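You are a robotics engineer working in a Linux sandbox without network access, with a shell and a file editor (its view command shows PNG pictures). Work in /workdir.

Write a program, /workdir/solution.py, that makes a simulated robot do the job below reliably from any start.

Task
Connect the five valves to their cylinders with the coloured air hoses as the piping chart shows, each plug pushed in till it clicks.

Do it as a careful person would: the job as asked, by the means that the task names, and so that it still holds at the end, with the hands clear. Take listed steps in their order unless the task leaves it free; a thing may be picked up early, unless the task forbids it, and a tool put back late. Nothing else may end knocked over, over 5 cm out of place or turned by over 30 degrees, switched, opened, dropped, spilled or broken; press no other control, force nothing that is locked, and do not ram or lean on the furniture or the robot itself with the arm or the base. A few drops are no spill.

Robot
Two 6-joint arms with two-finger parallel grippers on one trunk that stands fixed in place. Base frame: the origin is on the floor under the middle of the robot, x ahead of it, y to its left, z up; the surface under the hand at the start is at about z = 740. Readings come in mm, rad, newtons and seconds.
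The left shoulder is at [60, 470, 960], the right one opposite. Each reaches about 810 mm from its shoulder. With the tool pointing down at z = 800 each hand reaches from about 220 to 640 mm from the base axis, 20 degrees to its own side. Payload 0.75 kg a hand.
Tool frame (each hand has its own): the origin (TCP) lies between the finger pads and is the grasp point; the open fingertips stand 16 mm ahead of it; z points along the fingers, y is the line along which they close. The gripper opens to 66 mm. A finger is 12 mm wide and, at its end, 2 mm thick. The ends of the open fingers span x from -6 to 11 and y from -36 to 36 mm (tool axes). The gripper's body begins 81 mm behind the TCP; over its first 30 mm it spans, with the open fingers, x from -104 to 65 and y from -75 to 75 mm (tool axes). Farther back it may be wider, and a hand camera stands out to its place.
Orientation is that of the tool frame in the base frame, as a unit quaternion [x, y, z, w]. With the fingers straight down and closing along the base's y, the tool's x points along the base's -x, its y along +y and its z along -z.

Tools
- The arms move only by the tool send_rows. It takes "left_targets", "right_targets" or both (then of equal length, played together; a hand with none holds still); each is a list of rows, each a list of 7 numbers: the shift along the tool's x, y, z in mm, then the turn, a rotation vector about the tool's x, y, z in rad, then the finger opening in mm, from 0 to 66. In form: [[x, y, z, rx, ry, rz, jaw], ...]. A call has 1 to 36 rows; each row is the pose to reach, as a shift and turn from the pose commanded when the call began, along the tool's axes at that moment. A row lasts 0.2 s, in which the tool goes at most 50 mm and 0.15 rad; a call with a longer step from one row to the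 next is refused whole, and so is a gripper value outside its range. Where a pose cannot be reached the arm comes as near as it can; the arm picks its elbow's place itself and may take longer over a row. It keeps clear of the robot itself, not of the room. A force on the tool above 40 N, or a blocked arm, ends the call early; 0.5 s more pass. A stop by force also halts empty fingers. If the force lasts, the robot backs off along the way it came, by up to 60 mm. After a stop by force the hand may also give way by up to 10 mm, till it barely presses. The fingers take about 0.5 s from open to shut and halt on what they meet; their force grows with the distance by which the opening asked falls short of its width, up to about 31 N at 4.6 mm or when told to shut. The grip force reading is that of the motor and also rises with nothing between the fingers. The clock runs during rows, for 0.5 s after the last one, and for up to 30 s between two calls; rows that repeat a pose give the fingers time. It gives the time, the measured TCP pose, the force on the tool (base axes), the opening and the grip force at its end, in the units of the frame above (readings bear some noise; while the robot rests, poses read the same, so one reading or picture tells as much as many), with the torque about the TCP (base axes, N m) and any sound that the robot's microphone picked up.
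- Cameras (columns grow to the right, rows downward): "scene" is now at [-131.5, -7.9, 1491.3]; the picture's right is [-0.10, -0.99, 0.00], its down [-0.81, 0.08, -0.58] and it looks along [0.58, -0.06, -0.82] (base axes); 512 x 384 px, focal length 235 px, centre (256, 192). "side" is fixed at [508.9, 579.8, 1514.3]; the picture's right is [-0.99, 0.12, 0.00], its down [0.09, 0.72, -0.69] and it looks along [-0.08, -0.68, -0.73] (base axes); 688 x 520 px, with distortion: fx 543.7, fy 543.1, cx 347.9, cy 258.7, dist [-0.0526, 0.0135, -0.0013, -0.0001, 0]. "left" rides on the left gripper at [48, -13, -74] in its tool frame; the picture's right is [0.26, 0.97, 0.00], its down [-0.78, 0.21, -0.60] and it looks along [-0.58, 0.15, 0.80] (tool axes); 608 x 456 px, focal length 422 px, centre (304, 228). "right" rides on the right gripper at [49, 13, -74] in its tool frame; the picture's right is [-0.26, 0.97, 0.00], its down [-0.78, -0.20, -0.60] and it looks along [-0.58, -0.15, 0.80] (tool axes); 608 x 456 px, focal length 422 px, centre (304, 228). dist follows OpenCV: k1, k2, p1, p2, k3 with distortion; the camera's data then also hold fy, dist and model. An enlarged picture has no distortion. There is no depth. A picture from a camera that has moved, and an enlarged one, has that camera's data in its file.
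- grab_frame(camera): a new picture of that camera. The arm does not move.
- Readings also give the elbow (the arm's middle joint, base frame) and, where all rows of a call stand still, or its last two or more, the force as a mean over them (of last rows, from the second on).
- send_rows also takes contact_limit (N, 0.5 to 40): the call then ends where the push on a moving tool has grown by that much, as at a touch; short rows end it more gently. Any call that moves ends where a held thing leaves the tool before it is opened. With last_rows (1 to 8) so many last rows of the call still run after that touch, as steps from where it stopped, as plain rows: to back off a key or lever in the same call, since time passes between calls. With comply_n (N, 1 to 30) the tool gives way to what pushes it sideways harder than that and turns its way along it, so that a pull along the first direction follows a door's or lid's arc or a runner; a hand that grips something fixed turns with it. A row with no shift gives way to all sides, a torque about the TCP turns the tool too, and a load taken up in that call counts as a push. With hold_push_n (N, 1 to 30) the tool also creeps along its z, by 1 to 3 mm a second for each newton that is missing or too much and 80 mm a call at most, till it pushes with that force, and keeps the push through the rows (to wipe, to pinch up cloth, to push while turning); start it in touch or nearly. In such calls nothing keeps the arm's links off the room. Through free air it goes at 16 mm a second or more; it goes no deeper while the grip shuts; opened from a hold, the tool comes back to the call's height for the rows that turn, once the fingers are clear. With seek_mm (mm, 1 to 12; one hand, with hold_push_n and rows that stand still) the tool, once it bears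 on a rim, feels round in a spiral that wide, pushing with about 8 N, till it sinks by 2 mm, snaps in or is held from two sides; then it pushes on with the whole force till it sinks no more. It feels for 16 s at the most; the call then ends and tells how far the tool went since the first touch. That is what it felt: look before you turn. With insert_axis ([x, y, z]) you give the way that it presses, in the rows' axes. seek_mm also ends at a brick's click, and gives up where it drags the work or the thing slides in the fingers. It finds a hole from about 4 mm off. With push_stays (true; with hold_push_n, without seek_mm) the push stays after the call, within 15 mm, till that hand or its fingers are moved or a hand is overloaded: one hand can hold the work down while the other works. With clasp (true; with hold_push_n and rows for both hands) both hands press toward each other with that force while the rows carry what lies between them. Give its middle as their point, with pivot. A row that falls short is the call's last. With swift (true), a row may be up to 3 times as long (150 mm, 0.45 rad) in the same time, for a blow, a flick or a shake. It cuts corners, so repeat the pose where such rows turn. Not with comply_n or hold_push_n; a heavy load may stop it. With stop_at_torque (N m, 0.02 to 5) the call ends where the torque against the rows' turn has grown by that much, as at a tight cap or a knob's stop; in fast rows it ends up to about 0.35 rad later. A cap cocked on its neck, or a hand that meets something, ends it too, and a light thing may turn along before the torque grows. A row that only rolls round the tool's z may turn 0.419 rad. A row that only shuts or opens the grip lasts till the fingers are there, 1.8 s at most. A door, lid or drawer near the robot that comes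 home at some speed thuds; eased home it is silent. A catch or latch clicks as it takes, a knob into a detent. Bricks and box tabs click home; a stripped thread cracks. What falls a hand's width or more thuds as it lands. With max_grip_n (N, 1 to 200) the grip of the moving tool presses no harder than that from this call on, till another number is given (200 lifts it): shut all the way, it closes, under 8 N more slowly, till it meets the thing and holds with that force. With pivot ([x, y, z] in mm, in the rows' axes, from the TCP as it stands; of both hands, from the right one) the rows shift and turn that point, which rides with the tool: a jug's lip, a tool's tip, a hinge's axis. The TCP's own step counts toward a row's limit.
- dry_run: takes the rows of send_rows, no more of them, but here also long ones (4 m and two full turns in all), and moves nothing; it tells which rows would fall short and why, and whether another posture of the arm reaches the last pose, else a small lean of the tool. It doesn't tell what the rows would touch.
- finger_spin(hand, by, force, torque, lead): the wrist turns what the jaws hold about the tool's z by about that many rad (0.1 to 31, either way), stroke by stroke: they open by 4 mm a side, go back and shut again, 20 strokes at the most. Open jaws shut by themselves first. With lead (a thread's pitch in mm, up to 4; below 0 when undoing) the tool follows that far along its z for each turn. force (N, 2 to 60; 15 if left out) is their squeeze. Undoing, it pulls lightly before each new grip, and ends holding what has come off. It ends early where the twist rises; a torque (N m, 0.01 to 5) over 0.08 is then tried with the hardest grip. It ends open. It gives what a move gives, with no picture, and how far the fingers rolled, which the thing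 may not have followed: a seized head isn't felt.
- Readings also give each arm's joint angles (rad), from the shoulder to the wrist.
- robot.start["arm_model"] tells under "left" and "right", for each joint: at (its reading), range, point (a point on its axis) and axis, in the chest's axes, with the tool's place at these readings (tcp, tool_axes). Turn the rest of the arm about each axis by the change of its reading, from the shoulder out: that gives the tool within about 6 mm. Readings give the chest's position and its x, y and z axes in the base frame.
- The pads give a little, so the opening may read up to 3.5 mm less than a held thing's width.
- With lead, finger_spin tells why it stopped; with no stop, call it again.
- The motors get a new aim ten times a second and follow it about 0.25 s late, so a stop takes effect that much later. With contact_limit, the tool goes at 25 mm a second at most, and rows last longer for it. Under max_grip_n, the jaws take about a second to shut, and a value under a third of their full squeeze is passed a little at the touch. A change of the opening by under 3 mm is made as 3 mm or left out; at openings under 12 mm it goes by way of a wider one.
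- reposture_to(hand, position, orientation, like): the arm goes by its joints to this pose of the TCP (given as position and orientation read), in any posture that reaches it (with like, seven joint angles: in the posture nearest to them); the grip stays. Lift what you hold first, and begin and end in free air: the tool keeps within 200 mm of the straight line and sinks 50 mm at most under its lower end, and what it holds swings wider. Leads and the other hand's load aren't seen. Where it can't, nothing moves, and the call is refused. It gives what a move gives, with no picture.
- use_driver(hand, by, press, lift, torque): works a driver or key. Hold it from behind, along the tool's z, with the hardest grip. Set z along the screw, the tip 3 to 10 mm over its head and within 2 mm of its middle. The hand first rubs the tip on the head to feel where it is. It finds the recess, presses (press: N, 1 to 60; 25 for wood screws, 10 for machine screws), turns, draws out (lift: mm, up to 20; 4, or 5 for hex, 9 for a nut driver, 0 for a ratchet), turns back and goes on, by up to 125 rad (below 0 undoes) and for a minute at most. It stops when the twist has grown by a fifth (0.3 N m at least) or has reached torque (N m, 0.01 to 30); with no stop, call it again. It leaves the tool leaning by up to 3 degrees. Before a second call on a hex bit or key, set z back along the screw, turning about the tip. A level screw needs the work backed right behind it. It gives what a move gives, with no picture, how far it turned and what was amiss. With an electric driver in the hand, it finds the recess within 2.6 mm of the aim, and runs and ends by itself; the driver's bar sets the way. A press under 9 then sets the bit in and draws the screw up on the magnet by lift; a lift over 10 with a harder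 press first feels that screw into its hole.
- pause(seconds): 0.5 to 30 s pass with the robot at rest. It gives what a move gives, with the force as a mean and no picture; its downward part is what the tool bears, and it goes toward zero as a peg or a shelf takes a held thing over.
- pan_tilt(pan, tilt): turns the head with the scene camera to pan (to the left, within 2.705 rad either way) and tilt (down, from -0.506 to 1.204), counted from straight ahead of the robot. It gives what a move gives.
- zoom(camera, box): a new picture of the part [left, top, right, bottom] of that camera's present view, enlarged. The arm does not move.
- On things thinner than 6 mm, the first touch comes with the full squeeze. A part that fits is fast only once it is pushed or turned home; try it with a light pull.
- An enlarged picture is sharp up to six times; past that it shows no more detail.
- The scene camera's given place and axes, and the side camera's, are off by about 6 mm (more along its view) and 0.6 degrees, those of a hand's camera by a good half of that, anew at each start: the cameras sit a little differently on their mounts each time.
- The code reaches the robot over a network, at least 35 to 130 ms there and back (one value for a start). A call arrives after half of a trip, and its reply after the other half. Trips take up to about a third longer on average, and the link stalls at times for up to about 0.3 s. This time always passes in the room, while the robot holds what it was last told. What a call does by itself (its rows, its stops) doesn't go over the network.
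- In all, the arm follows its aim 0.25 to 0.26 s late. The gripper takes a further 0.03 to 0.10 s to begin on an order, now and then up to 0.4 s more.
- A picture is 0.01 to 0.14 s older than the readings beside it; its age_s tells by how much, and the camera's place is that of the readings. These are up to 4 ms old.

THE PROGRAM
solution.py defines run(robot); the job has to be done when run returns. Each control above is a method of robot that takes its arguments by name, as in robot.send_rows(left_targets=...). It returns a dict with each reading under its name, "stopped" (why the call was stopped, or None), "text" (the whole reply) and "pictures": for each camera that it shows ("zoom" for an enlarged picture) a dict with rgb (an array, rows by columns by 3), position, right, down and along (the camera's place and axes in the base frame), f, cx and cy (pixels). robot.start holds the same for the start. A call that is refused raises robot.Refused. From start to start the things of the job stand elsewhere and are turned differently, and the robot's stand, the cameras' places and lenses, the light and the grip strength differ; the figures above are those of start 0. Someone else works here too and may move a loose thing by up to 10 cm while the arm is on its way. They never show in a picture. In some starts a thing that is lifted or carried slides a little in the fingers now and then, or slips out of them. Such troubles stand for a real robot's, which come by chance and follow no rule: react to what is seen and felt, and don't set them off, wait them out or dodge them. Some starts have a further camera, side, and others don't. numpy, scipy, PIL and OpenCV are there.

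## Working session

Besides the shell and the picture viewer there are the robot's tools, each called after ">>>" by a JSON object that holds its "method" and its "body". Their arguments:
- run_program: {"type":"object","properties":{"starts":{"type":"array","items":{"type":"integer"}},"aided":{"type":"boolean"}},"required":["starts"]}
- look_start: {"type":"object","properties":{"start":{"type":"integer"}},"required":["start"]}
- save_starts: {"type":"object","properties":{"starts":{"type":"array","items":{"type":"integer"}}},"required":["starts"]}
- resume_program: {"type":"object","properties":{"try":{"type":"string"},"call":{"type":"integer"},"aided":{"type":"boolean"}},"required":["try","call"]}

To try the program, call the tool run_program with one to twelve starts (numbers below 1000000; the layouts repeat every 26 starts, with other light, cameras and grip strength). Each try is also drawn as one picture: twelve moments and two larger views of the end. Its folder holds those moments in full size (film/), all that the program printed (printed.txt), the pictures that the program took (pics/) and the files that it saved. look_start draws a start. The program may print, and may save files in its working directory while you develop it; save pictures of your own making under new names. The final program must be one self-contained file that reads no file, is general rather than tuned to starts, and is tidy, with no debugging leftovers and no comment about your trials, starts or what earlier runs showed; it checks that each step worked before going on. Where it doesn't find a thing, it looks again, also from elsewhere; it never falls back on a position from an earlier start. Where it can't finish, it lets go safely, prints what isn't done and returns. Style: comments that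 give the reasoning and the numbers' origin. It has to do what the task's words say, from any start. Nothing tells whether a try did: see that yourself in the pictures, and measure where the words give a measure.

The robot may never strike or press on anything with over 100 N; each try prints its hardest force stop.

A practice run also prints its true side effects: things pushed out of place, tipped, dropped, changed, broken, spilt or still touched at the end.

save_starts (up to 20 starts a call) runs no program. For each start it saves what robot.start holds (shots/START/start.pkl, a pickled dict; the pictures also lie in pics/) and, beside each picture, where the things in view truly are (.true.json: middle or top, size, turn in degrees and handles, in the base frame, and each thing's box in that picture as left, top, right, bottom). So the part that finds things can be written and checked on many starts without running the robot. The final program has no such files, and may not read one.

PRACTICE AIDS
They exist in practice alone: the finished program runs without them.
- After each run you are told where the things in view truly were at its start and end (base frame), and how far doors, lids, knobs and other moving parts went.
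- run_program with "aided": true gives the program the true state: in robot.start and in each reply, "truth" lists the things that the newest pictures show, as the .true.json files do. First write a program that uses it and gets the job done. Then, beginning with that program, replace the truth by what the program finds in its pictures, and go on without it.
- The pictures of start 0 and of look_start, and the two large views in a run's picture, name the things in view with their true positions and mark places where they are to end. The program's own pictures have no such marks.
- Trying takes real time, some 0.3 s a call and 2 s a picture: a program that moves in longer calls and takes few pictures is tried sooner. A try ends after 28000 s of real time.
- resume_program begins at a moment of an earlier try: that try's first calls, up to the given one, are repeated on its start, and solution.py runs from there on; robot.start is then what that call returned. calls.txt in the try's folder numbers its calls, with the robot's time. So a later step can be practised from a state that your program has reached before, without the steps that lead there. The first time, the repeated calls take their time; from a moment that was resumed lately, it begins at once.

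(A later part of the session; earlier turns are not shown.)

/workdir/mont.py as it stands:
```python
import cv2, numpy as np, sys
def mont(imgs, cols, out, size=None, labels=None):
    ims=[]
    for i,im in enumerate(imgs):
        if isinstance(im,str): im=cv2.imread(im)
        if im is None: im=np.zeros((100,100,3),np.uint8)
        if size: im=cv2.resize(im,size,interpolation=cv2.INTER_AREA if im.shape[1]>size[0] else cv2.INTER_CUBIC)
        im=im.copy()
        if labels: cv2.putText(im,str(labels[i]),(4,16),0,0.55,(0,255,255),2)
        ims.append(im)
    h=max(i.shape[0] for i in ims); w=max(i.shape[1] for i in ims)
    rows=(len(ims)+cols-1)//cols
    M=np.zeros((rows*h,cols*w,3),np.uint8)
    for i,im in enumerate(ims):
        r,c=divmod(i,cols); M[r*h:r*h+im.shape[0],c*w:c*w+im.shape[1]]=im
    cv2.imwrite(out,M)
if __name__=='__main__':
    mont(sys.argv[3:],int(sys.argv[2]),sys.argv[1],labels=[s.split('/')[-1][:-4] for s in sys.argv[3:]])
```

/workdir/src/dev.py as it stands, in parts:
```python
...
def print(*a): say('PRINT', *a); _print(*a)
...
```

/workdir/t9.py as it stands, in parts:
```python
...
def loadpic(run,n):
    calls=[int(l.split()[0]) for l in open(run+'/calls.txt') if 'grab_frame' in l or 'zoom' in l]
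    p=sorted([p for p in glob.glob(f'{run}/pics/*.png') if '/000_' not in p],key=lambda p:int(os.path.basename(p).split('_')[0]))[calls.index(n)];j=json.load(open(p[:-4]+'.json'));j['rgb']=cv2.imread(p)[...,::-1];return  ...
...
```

```bash
cd /workdir && ls runs/ && wc -l runs/021_start*/dev.txt && grep -E "TAKE|PLUG|LAY|PRINT|NONE|STOP" runs/021_start1/dev.txt | cut -c1-200
```

```text
003_start0
004_start0
005_start0
006_start0
007_start0
008_start0
009_start0
010_start0
011_start0
012_start0
013_start0
014_start0
015_start0
015_start1
015_start12
015_start14
015_start16
015_start23
015_start3
015_start5
015_start6
015_start8
016_start3
017_start0
018_start0
019_start0
020_start0
021_start0
021_start1
  492 runs/021_start0/dev.txt
  471 runs/021_start1/dev.txt
  963 total
[31 52s] TAKE left yellow [-63.6 129.1 -31.3] yaw 97 pitch 0.0 lean 0 roll -18  crowd 0.00
[41 68s] LAY [-115.   169.1  -31.3] yaw 68 pitch 0.0
[49 79s] TAKE left red [-64.2 292.4 -31.3] yaw 85 pitch 0.0 lean 40 roll -12  crowd 0.00
[59 96s] PLUG red LANE 1 0.0
[116 161s] TAKE right red [ -96.4 -132.7  -31.3] yaw -77 pitch 0.0 lean 40 roll 12  crowd 0.19
[126 179s] PLUG red VALVE A 24.0
[127 179s] PRINT red hose to VALVE A: the plug does not show in the fingers
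[134 188s] TAKE right yellow [ -66.9 -253.3  -31.3] yaw -76 pitch 0.0 lean 40 roll 0  crowd 0.00
[144 204s] PLUG yellow VALVE C 0.0
[175 240s] TAKE left yellow [-194.8  328.9  -31.3] yaw 77 pitch 0.0 lean 40 roll 0  crowd 0.00
[185 256s] PLUG yellow LANE 2 0.0
[216 291s] TAKE right red [ -97.5 -113.6  -31.3] yaw -71 pitch 0.0 lean 40 roll 12  crowd 0.00
[228 309s] PLUG red VALVE A 24.0
[251 335s] STOPPED stopped in row 3 (right hand): the arm was blocked; the commanded pose is now the measured one
[285 373s] TAKE right green [ -89.2 -341.4  -31.3] yaw -75 pitch 0.0 lean 40 roll 0  crowd 0.00
[295 389s] PLUG green LANE 4 0.0
[343 441s] TAKE right green [-215.1  113.6  -31.3] yaw 95 pitch 0.0 lean 40 roll 0  crowd 0.00
[353 457s] PLUG green VALVE E 0.0
[384 496s] TAKE right black [-210.9 -282.6  -31.3] yaw -82 pitch 0.0 lean 40 roll 0  crowd 0.00
[394 513s] PLUG black LIFT -8.0
[424 549s] TAKE right black [-228.8   43.   -31.3] yaw 96 pitch 0.0 lean 40 roll 0  crowd 0.01
[434 565s] PLUG black VALVE D 0.0
[465 607s] TAKE right blue [-232.3 -184.   -31.3] yaw -84 pitch 0.0 lean 40 roll 0  crowd 0.00
[475 624s] PLUG blue LANE 3 0.0
[505 659s] TAKE right blue [-273.9  150.9  -31.3] yaw 107 pitch 0.0 lean 40 roll 0  crowd 0.00
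[515 674s] PLUG blue VALVE B 8.0
```

```bash
cd /workdir && sed -n '/\[116 /,/\[134 /p' runs/021_start1/dev.txt | cut -c1-220; ls runs/021_start1/ | head -100 | tr '\n' ' '
```

```text
[116 161s] TAKE right red [ -96.4 -132.7  -31.3] yaw -77 pitch 0.0 lean 40 roll 12  crowd 0.19
[118 168s]     search share 0.72 score 0.59 x [-2.2  0.7  0.1] [-8.  -0.6  0.7]
[118 168s]  spot [ -96.2 -130.3  -31.2] yaw -76 pitch 0.6 moved [0.2 2.3 0.1]
[120 171s]     search share 0.72 score 0.59 x [-0.   0.6 -0. ] [-7.4  0.5 -0.2]
[120 171s]  spot [ -95.6 -130.2  -31.3] yaw -76 pitch 0.1 moved [ 0.6  0.2 -0. ]
[126 179s]  took gap 4.7 held [ 5.8  0.  16.7] lean 39.0 skew -0.0
[126 179s] PLUG red VALVE A 24.0
[127 179s]     search share 0.20 score 0.28 x [ 0.3  0.4 -5.9] [ 7.  -1.5 -0.1]
[127 179s] PRINT red hose to VALVE A: the plug does not show in the fingers
[134 188s] TAKE right yellow [ -66.9 -253.3  -31.3] yaw -76 pitch 0.0 lean 40 roll 0  crowd 0.00
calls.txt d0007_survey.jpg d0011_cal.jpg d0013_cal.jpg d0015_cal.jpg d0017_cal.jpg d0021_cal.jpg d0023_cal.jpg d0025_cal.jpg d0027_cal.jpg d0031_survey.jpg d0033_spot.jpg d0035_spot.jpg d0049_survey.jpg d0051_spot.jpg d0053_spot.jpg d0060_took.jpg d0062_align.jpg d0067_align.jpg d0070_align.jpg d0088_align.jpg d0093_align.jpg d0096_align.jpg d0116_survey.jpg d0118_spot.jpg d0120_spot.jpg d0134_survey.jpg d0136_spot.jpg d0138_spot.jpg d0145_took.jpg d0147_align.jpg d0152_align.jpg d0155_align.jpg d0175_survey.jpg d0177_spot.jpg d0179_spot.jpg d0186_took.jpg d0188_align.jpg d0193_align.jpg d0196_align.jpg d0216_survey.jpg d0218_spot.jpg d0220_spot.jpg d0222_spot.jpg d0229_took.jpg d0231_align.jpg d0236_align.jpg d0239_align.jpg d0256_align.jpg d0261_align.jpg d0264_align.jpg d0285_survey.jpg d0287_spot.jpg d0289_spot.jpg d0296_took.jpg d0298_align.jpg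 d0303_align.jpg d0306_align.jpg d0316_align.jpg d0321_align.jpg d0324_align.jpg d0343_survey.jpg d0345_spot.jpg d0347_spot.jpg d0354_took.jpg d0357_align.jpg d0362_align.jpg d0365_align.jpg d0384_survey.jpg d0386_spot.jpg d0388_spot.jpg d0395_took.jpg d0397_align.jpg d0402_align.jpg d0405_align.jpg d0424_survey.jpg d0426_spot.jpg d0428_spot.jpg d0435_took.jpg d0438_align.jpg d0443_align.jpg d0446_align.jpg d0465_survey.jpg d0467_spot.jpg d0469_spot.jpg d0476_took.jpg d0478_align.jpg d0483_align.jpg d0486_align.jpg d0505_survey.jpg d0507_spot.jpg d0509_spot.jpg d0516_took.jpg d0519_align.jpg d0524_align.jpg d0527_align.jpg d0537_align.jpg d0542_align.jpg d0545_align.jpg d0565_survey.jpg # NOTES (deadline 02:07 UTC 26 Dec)
```

```bash
cd /workdir && python3 mont.py v/a.png 3 runs/021_start1/d*_survey.jpg
```

```text
(no output)
```

View /workdir/v/a.png

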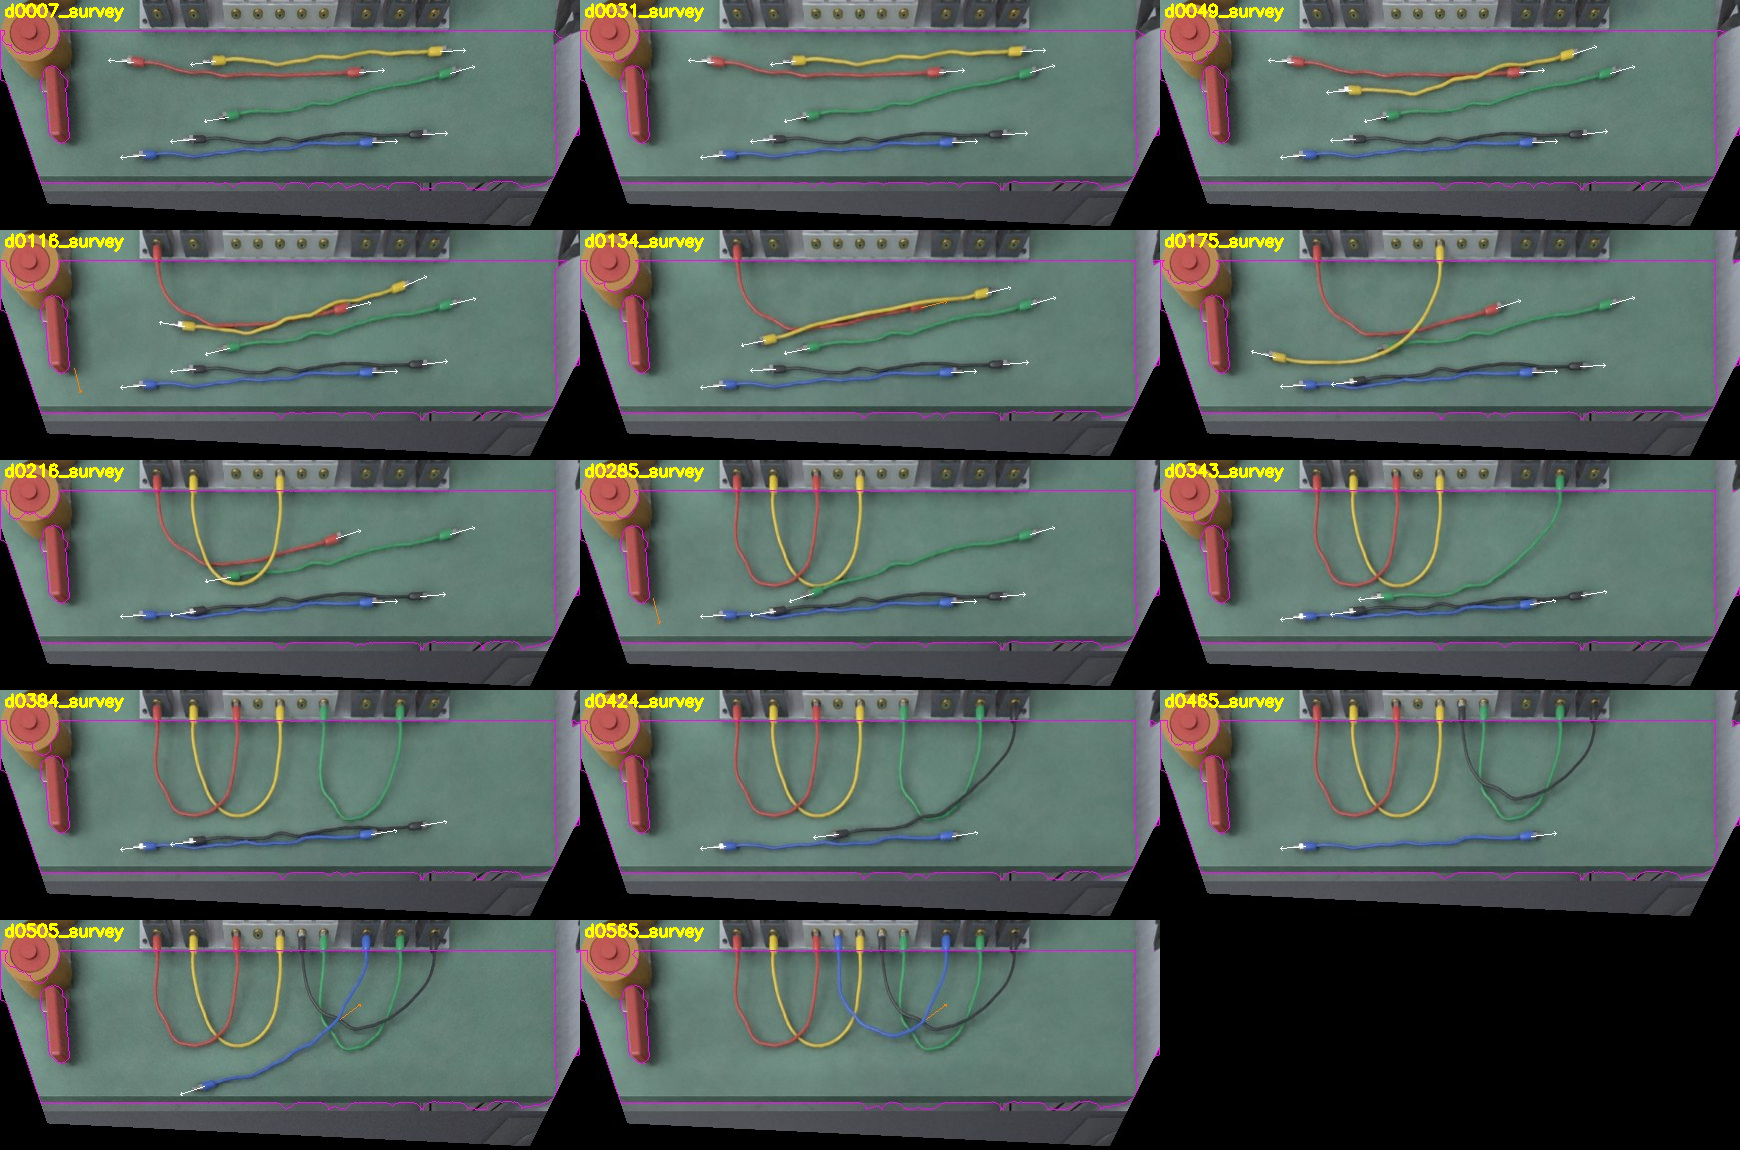

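```bash
cd /workdir && for s in 0 1; do grep -E "PLUG|felt|touch|push|STOP|align" runs/021_start$s/dev.txt | python3 -c "
import sys,re
last=''
for l in sys.stdin:
    l=l.rstrip()
    if 'align' in l: last=l; continue
    if 'touch' in l: print(re.sub(r'\s+',' ',last.split(']',1)[1])[:150])
    print(re.sub(r'\s+',' ',l)[:150])
"; done
```

```text
[59 96s] PLUG green LANE 4 0.0
[60 96s] felt held [ 5.6 0. 13.9] lean 40.6 skew 0.6 share 0.65
 align tip [-7.9 1. -0.1] dir 0.2 -0.2 held [ 5.5 0.1 13.9] lean 40.3 skew 0.5 share 0.88 rack True fix [ 0.8 -0. 1.4] [-0.1 -0.3 -0.1]
[73 112s] touch [ 0.1 0.5 -0.7]
[75 115s] push False
 align tip [-7.6 -0.6 0. ] dir 0.3 0.9 held [ 4.9 -0.1 14.6] lean 37.4 skew -0.1 share 0.89 rack True fix [0.9 0.1 1.3] [-0. -0.4 -0. ]
[91 129s] touch [1.3 0.2 0.5]
[98 138s] push True
[116 163s] PLUG green VALVE E 0.0
[117 163s] felt held [ 4. -0.1 8.8] lean 39.2 skew 0.2 share 0.85
 align tip [-7.2 1.5 0.3] dir 0.4 0.0 held [ 4. -0.1 8.8] lean 39.0 skew 0.4 share 0.87 rack True fix [-0.5 0.5 -0.1] [ 0.1 -0.1 0.1]
[130 180s] touch [0.9 1.3 0.3]
[132 182s] push False
 align tip [-8.1 0.9 0.4] dir 0.3 0.0 held [ 4.1 -0.1 8.8] lean 38.8 skew 0.3 share 0.84 rack True fix [-0.7 0.4 -0.3] [ 0.1 -0.1 0.1]
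[148 197s] touch [1.5 0.7 0.6]
[156 206s] push True
[212 290s] PLUG yellow VALVE C 0.0
[213 290s] felt held [ 3.5 -0. 12.7] lean 40.5 skew 0.8 share 0.81
 align tip [-7.3 1.8 0.1] dir 0.4 0.2 held [ 3.5 0. 12.7] lean 40.2 skew 0.7 share 0.79 rack True fix [-0.4 0.7 -0.9] [ 0. -0.2 0.2]
[226 304s] touch [ 0.1 0.1 -0.3]
[235 315s] push True
[253 343s] PLUG yellow LANE 2 0.0
[254 343s] felt held [-5.3 -0.3 20.4] lean 38.5 skew -0.5 share 0.89
 align tip [-7.5 -0.8 -0.8] dir -0.5 -0.5 held [-5.5 -0.2 20.3] lean 38.4 skew -0.4 share 0.81 rack True fix [ 0.6 -0.2 1.1] [-0. -0.3 0. ]
[267 360s] touch [ 0.5 -0.4 0.2]
[278 373s] push False
 align tip [-7.6 -1.4 -0. ] dir -0.6 0.1 held [-2.8 0.1 17.5] lean 35.5 skew -0.6 share 0.77 rack True fix [ 0.4 -0.3 1.1] [-0.1 -0.4 0.1]
[294 388s] touch [ 0.9 -1.1 0.3]
[301 396s] push True
[319 423s] PLUG red LANE 1 0.0
[320 423s] felt held [ 2.9 0.1 12.9] lean 38.9 skew 0.0 share 0.90
 align tip [-8.1 -0.4 0.1] dir -0.5 -0.6 held [ 2.9 0.1 12.9] lean 39.2 skew 0.3 share 0.85 rack False fix [0.9 0.5 1. ] [-0.1 -0.1 -0.1]
[333 439s] touch [ 0.5 -0.1 0.5]
[341 449s] push True
[359 472s] PLUG red VALVE A 0.0
[360 472s] felt held [3.6 0.1 9. ] lean 38.0 skew -0.5 share 0.80
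 align tip [-8.5 -2.5 -0.3] dir -0.4 -0.3 held [3.5 0.1 9. ] lean 37.8 skew -0.7 share 0.92 rack True fix [-0.5 -0.7 -0.1] [-0.1 -0.2 0. ]
[373 490s] touch [ 0.8 0. -0.5]
[382 501s] push True
[400 526s] PLUG black LIFT -8.0
[401 526s] felt held [ 7.2 -0.2 5.9] lean 41.8 skew 0.5 share 0.67
[423 561s] PLUG blue LANE 3 0.0
[424 561s] felt held [ 2. -0.1 13. ] lean 38.9 skew -1.2 share 0.79
 align tip [-7.5 0.6 -0.1] dir 0.6 -0.2 held [ 2. -0.1 13. ] lean 38.8 skew -1.4 share 0.83 rack False fix [-0.5 -0.3 0.6] [ 0.1 -0.2 0.2]
[437 577s] touch [ 0.6 0.7 -0.1]
[439 579s] push False
 align tip [-8.2 0.5 0. ] dir 0.3 0.5 held [ 1.9 -0. 13. ] lean 38.6 skew -1.2 share 0.82 rack False fix [-0.3 -0.2 0.8] [ 0. -0.3 0.2]
[455 595s] touch [ 1.1 0.8 -0. ]
[457 597s] push False
 align tip [-7.9 1.7 -0.8] dir 0.7 0.6 held [ 1.9 -0. 13. ] lean 38.5 skew -0.8 share 0.89 rack False fix [-0.5 -0.3 0.3] [ 0.1 -0.3 0.2]
[473 612s] touch [-0. 0.1 -1.4]
[477 616s] push False
 align tip [-6.8 1.2 1. ] dir 0.3 0.2 held [ 1.9 -0. 13. ] lean 38.3 skew -0.6 share 0.93 rack False fix [-0.5 -0.3 0.6] [ 0.1 -0.4 0.2]
[493 631s] touch [0.7 0.4 1.3]
[502 642s] push True
[520 665s] PLUG black VALVE D 0.0
[521 665s] felt held [ 7.8 -0.1 10.4] lean 41.5 skew -0.2 share 0.81
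 align tip [-8. 0.3 -0.8] dir 0.5 0.4 held [ 7.8 -0.1 10.4] lean 41.3 skew 0.0 share 0.78 rack False fix [ 0. 0.3 -0.3] [-0.1 -0.2 -0.1]
[535 684s] touch [ 0.5 -0.4 0. ]
[545 696s] push True
[563 721s] PLUG black LIFT -8.0
[564 721s] felt held [ 7.4 -0.1 6.6] lean 41.9 skew -0.1 share 0.77
 align tip [-7.5 -0.1 0.1] dir 0.1 -0.0 held [ 7.4 -0.1 6.6] lean 41.9 skew -0.2 share 0.73 rack False fix [-0.1 0.2 1.3] [-0.2 0.1 0.1]
[577 736s] touch [1.5 0.6 0.3]
[586 746s] push True
[59 96s] PLUG red LANE 1 0.0
[60 96s] felt held [ 4.5 0.2 13.1] lean 39.2 skew -0.4 share 0.97
 align tip [-7.5 0.4 -0. ] dir -0.4 -0.1 held [ 4.4 0.2 13.1] lean 39.1 skew -0.2 share 0.84 rack True fix [1.2 0.3 1.3] [-0.1 -0.3 0.1]
[73 113s] touch [ 0.1 -0.6 0.5]
[83 125s] push False
 align tip [-7.2 0.1 -0. ] dir -0.4 0.1 held [ 4.8 0.1 12.9] lean 40.8 skew 0.5 share 0.86 rack True fix [1.5 0.3 1.3] [-0.1 -0.4 0. ]
[99 141s] touch [ 0.9 0.2 -0.2]
[108 152s] push True
[126 179s] PLUG red VALVE A 24.0
[144 204s] PLUG yellow VALVE C 0.0
[145 204s] felt held [ 4.4 -0.1 9.4] lean 40.6 skew 0.1 share 0.91
 align tip [-7.8 -0.3 -0.4] dir -0.2 -0.4 held [4.3 0. 9.4] lean 40.5 skew -0.0 share 0.80 rack True fix [0.2 0.4 0.6] [ 0.1 -0.1 0. ]
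[158 220s] touch [0.6 0.7 0.1]
[167 230s] push True
[185 256s] PLUG yellow LANE 2 0.0
[186 256s] felt held [5.4 0.1 8.4] lean 40.4 skew 0.2 share 0.93
 align tip [-7.2 0.4 -0. ] dir -0.0 -0.2 held [5.4 0.1 8.4] lean 40.7 skew 0.3 share 0.91 rack True fix [-0.2 -0.2 0. ] [-0.2 -0.3 0. ]
[199 271s] touch [0.8 0.2 0.1]
[208 282s] push True
[228 309s] PLUG red VALVE A 24.0
[229 309s] felt held [ 2.8 -0. 15.5] lean 39.4 skew 0.7 share 0.87
 align tip [-8. -0.6 -0.2] dir -0.7 0.4 held [ 2.7 0. 15.5] lean 38.8 skew 0.8 share 0.78 rack False fix [ 0.4 -0.1 0.6] [ 0.1 -0.3 0.3]
[242 324s] touch [ 0.7 0.6 -0.5]
[251 335s] STOPPED stopped in row 3 (right hand): the arm was blocked; the commanded pose is now the measured one
 align tip [-6.6 -1.1 -0.1] dir -0.4 0.3 held [ 2.4 -0.1 15.6] lean 36.9 skew -0.1 share 0.81 rack False fix [ 0.7 -0.1 0.3] [ 0.1 -0.4 0.2]
[267 351s] touch [ 0.3 0.5 -0.3]
[277 364s] push True
[295 389s] PLUG green LANE 4 0.0
[296 389s] felt held [ 4. 0. 10.1] lean 40.6 skew -0.7 share 0.70
 align tip [-7.6 0.3 0.1] dir -0.5 0.2 held [ 3.9 0. 10. ] lean 40.2 skew -1.0 share 0.87 rack True fix [-0.4 0.3 -0.5] [-0. -0.1 -0.1]
[309 404s] touch [0.8 0.5 0.2]
[311 407s] push False
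 align tip [-6.1 -0.4 -0.3] dir -0.6 0.5 held [ 3.6 -0.2 10.7] lean 37.9 skew -0.5 share 0.89 rack True fix [-0.4 0. -0.3] [ 0.1 -0.1 -0.1]
[327 422s] touch [1.2 1.3 0.1]
[335 432s] push True
[353 457s] PLUG green VALVE E 0.0
[354 457s] felt held [ 5.9 -0.1 8. ] lean 40.8 skew 0.3 share 0.81
 align tip [-7.4 1.1 0.1] dir -0.0 -0.1 held [ 5.9 -0.1 8. ] lean 40.7 skew 0.4 share 0.84 rack True fix [-0.1 0.1 -0.1] [ 0. -0.1 -0.2]
[368 477s] touch [ 1.1 0.1 -0. ]
[376 487s] push True
[394 513s] PLUG black LIFT -8.0
[395 513s] felt held [ 8.1 -0.4 6.8] lean 41.3 skew 0.7 share 0.77
 align tip [-8.6 0.5 -0. ] dir -0.5 -0.1 held [ 8.1 -0.3 6.8] lean 41.1 skew 0.5 share 0.72 rack False fix [-0.4 -0. -0.2] [-0.1 -0.1 0.1]
[408 529s] touch [1. 0.3 0.6]
[416 539s] push True
[434 565s] PLUG black VALVE D 0.0
[435 565s] felt held [ 5.3 -0.1 9.3] lean 40.9 skew 0.4 share 0.66
 align tip [-7.9 0.1 -0.3] dir -0.2 -0.5 held [ 5.3 -0.2 9.3] lean 40.9 skew 0.5 share 0.80 rack True fix [-0. 0.4 -0.1] [ 0. -0. -0.1]
[449 587s] touch [ 0.7 0.4 -0.4]
[457 597s] push True
[475 624s] PLUG blue LANE 3 0.0
[476 624s] felt held [ 1.3 -0.1 11.3] lean 37.6 skew 0.7 share 0.85
 align tip [-8.2 0.5 0.2] dir -0.1 -0.3 held [ 1.2 -0.1 11.3] lean 37.3 skew 0.6 share 0.77 rack True fix [-0.2 0.1 -0.1] [ 0. -0.2 -0.2]
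[489 640s] touch [ 0.4 0.1 -0.2]
[497 649s] push True
[515 674s] PLUG blue VALVE B 8.0
[516 674s] felt held [ 5.5 -0.2 9.2] lean 40.5 skew 0.1 share 0.79
 align tip [-9.2 -0.4 -0.4] dir 0.0 0.1 held [ 5.5 -0.1 9.2] lean 40.5 skew 0.3 share 0.86 rack False fix [-0.1 0.6 0.1] [ 0.1 -0. 0.1]
[530 695s] touch [ 0.4 1. -1.4]
[532 697s] push False
 align tip [-7.9 -0.2 0. ] dir -0.3 0.2 held [ 5.6 -0.1 9.2] lean 40.3 skew 0.1 share 0.78 rack False fix [-0.1 0.4 0. ] [ 0.1 -0. 0. ]
[548 712s] touch [0.3 0.1 0.7]
[557 723s] push True
```

```bash
cd /workdir && ls runs/021_start0/*align.jpg | tr '\n' ' ' && python3 mont.py v/a.png 3 runs/021_start0/d0{322,327,330,426,431,434,523,528,531}_align.jpg
```

```text
runs/021_start0/d0062_align.jpg runs/021_start0/d0067_align.jpg runs/021_start0/d0070_align.jpg runs/021_start0/d0080_align.jpg runs/021_start0/d0085_align.jpg runs/021_start0/d0088_align.jpg runs/021_start0/d0119_align.jpg runs/021_start0/d0124_align.jpg runs/021_start0/d0127_align.jpg runs/021_start0/d0137_align.jpg runs/021_start0/d0142_align.jpg runs/021_start0/d0145_align.jpg runs/021_start0/d0215_align.jpg runs/021_start0/d0220_align.jpg runs/021_start0/d0223_align.jpg runs/021_start0/d0256_align.jpg runs/021_start0/d0261_align.jpg runs/021_start0/d0264_align.jpg runs/021_start0/d0283_align.jpg runs/021_start0/d0288_align.jpg runs/021_start0/d0291_align.jpg runs/021_start0/d0322_align.jpg runs/021_start0/d0327_align.jpg runs/021_start0/d0330_align.jpg runs/021_start0/d0362_align.jpg runs/021_start0/d0367_align.jpg runs/021_start0/d0370_align.jpg runs/021_start0/d0403_align.jpg runs/021_start0/d0426_align.jpg runs/021_start0/d0431_align.jpg runs/021_start0/d0434_align.jpg runs/021_start0/d0444_align.jpg runs/021_start0/d0449_align.jpg runs/021_start0/d0452_align.jpg runs/021_start0/d0462_align.jpg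 runs/021_start0/d0467_align.jpg runs/021_start0/d0470_align.jpg runs/021_start0/d0482_align.jpg runs/021_start0/d0487_align.jpg runs/021_start0/d0490_align.jpg runs/021_start0/d0524_align.jpg runs/021_start0/d0529_align.jpg runs/021_start0/d0532_align.jpg runs/021_start0/d0566_align.jpg runs/021_start0/d0571_align.jpg runs/021_start0/d0574_align.jpg [ WARN:0@0.039] global loadsave.cpp:275 findDecoder imread_('runs/021_start0/d0523_align.jpg'): can't open/read file: check file path/integrity
[ WARN:0@0.040] global loadsave.cpp:275 findDecoder imread_('runs/021_start0/d0528_align.jpg'): can't open/read file: check file path/integrity
[ WARN:0@0.040] global loadsave.cpp:275 findDecoder imread_('runs/021_start0/d0531_align.jpg'): can't open/read file: check file path/integrity
```

View /workdir/v/a.png

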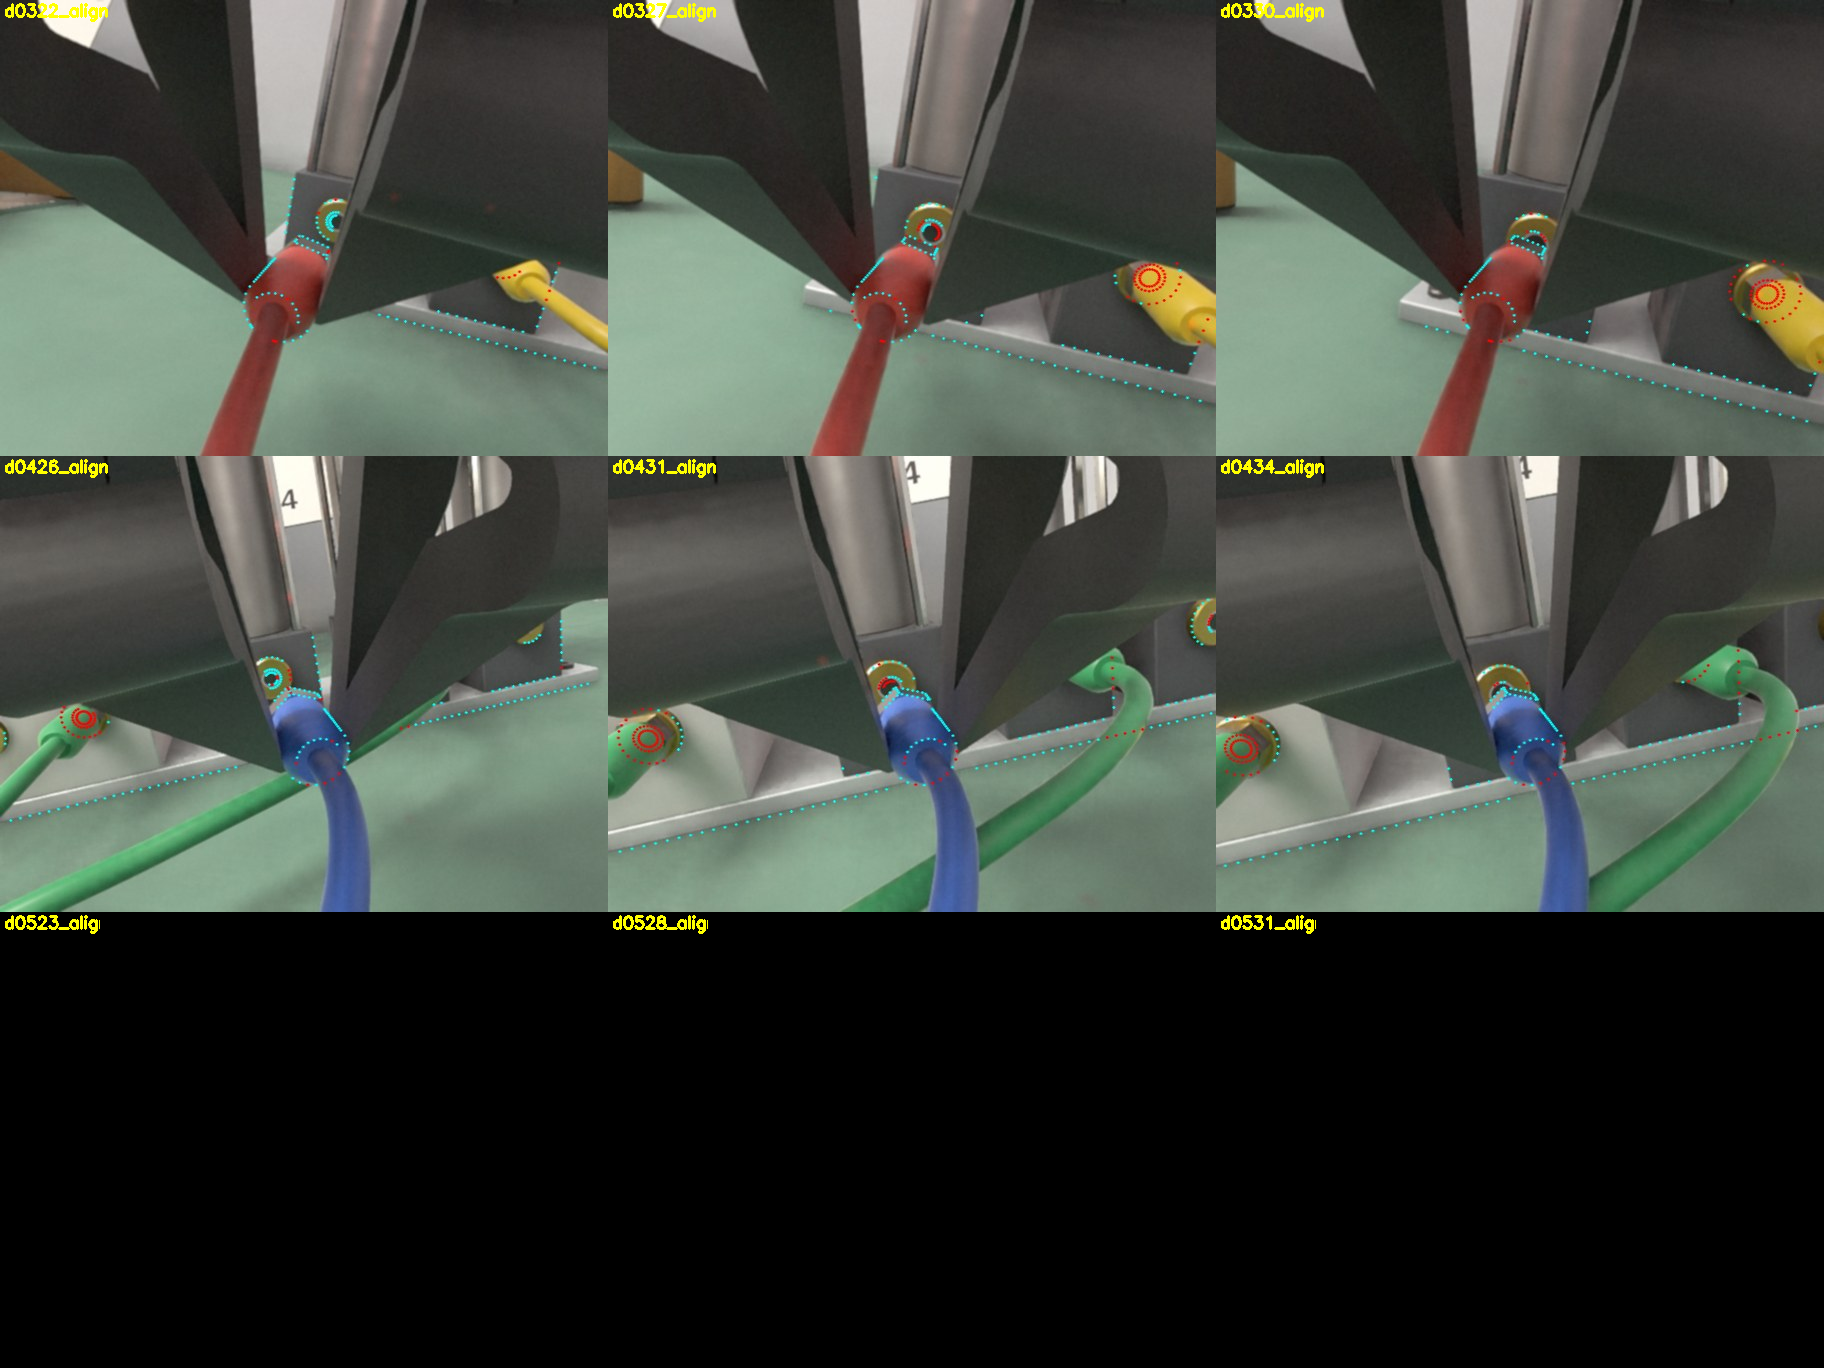

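```bash
cd /workdir && cat util.py && cat > t10.py <<'E'
from t9 import *
run='runs/021_start0';ims=[]
for n,c in ((322,(335,220)),(327,(322,228)),(431,(283,228)),(426,(270,222)),(67,None),(220,None)):
    v,side=loadpic(run,n);im=np.clip(255*(v.rgb[::-1,::-1,::-1]/255)**.7,0,255).astype('uint8')
    if c is None: c=(283,228)
    ims.append(cv2.resize(cv2.getRectSubPix(im,(80,80),c),None,fx=6,fy=6,interpolation=cv2.INTER_CUBIC))
mont(ims,3,'v/a.png')
E
python3 t10.py
```

```text
import pickle,glob,cv2,numpy as np,time
from prog import *
from mont import mont
np.set_printoptions(precision=2,suppress=True,linewidth=200)
S15=[0,1,3,5,6,12,16,23]
def load15(n):
    L=pickle.load(open(f'runs/015_start{n}/log.pkl','rb'));return L[0]['start'],[l for l in L if l['kind']=='pic'],[l for l in L if l['kind']=='move']
def img(view,k=1,gamma=.75):
    im=(255*(np.clip(view.rgb[...,::-1],0,255)/255.)**gamma).astype('uint8');return cv2.resize(im,None,fx=k,fy=k,interpolation=cv2.INTER_CUBIC)
def draw(view,edges,T,k=1,im=None,mask=True,r=.7):
    im=img(view,k) if im is None else im
    if callable(edges): edges=edges(inverse(T)[:3,3])
    E,uv,n,sc=project_edges(view,edges,T)
    if len(E):
        d,f=find_edges(view,E,uv,n,2);good=f&(abs(d)<2.5*np.hypot(E[ACCURACY]*sc,.25))
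        for p,g in zip(uv,good): cv2.circle(im,tuple(int(v*16) for v in p*k-.5),int(16*r),(255,255,0) if g else (0,0,255),-1,cv2.LINE_AA,4)
    if mask: cv2.drawContours(im,[c*k for c in cv2.findContours(view.hidden,cv2.RETR_LIST,cv2.CHAIN_APPROX_NONE)[0]],-1,(255,0,255),1)
    return im
def flip(im): return np.ascontiguousarray(im[::-1,::-1])
def toolpose(p): return frame(p['R'],p['p'])
def fit_mount(items):
    """items: (view, tool pose, gap) -> camera-from-tool"""
    v,tool,gap=items[0];Tc=inverse(v.pose)@tool;E=finger_edges(gap)
    sh=np.median([best_shift(v,E,Tc,34)[0] for v,_,_ in items],0)
    f=Fit([i[0] for i in items],lambda e:E,lambda x:nudge(x)@Tc,spread([3,3,4],.35),[16,10,6,3,2],np.r_[sh*95/v.f,0,0,0,0])
    return f
COLS=('red','blue','yellow','green','black')
def true_plugs(T):
    out=[]
    for t in T or []:
        if not t['name'].endswith('hose plug'): continue
        c=t['name'].split()[0];hose=[u for u in T if u['name']==c+' air hose']
        if not hose: continue
        p=np.array(t['centre']);e=np.array(min(hose[0]['corners'],key=lambda x:np.linalg.norm(x-p)));d=unit(p-e);y=unit(np.cross(Z,d))
        out.append((c,frame(np.array([d,y,np.cross(d,y)]).T,p)))
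    return out
def show_survey(S,k=1):
    im=(255*(S.image[...,::-1]/255)**.75).astype('uint8');im=cv2.resize(im,None,fx=k,fy=k)
    cv2.drawContours(im,[c*k for c in cv2.findContours(np.uint8(S.open),cv2.RETR_LIST,cv2.CHAIN_APPROX_NONE)[0]],-1,(255,0,255),1)
    px=lambda p:(int((p[1]-S.YS[0])/2*k),int((p[0]-S.XS[0])/2*k))
    for c,l in S.plugs.items():
        for sc,F in l: cv2.arrowedLine(im,px(F[:3,3]),px(apply(F,[50,0,0])),(255,255,255) if sc>1.15 else (0,128,255),1)
    return flip(im)
```

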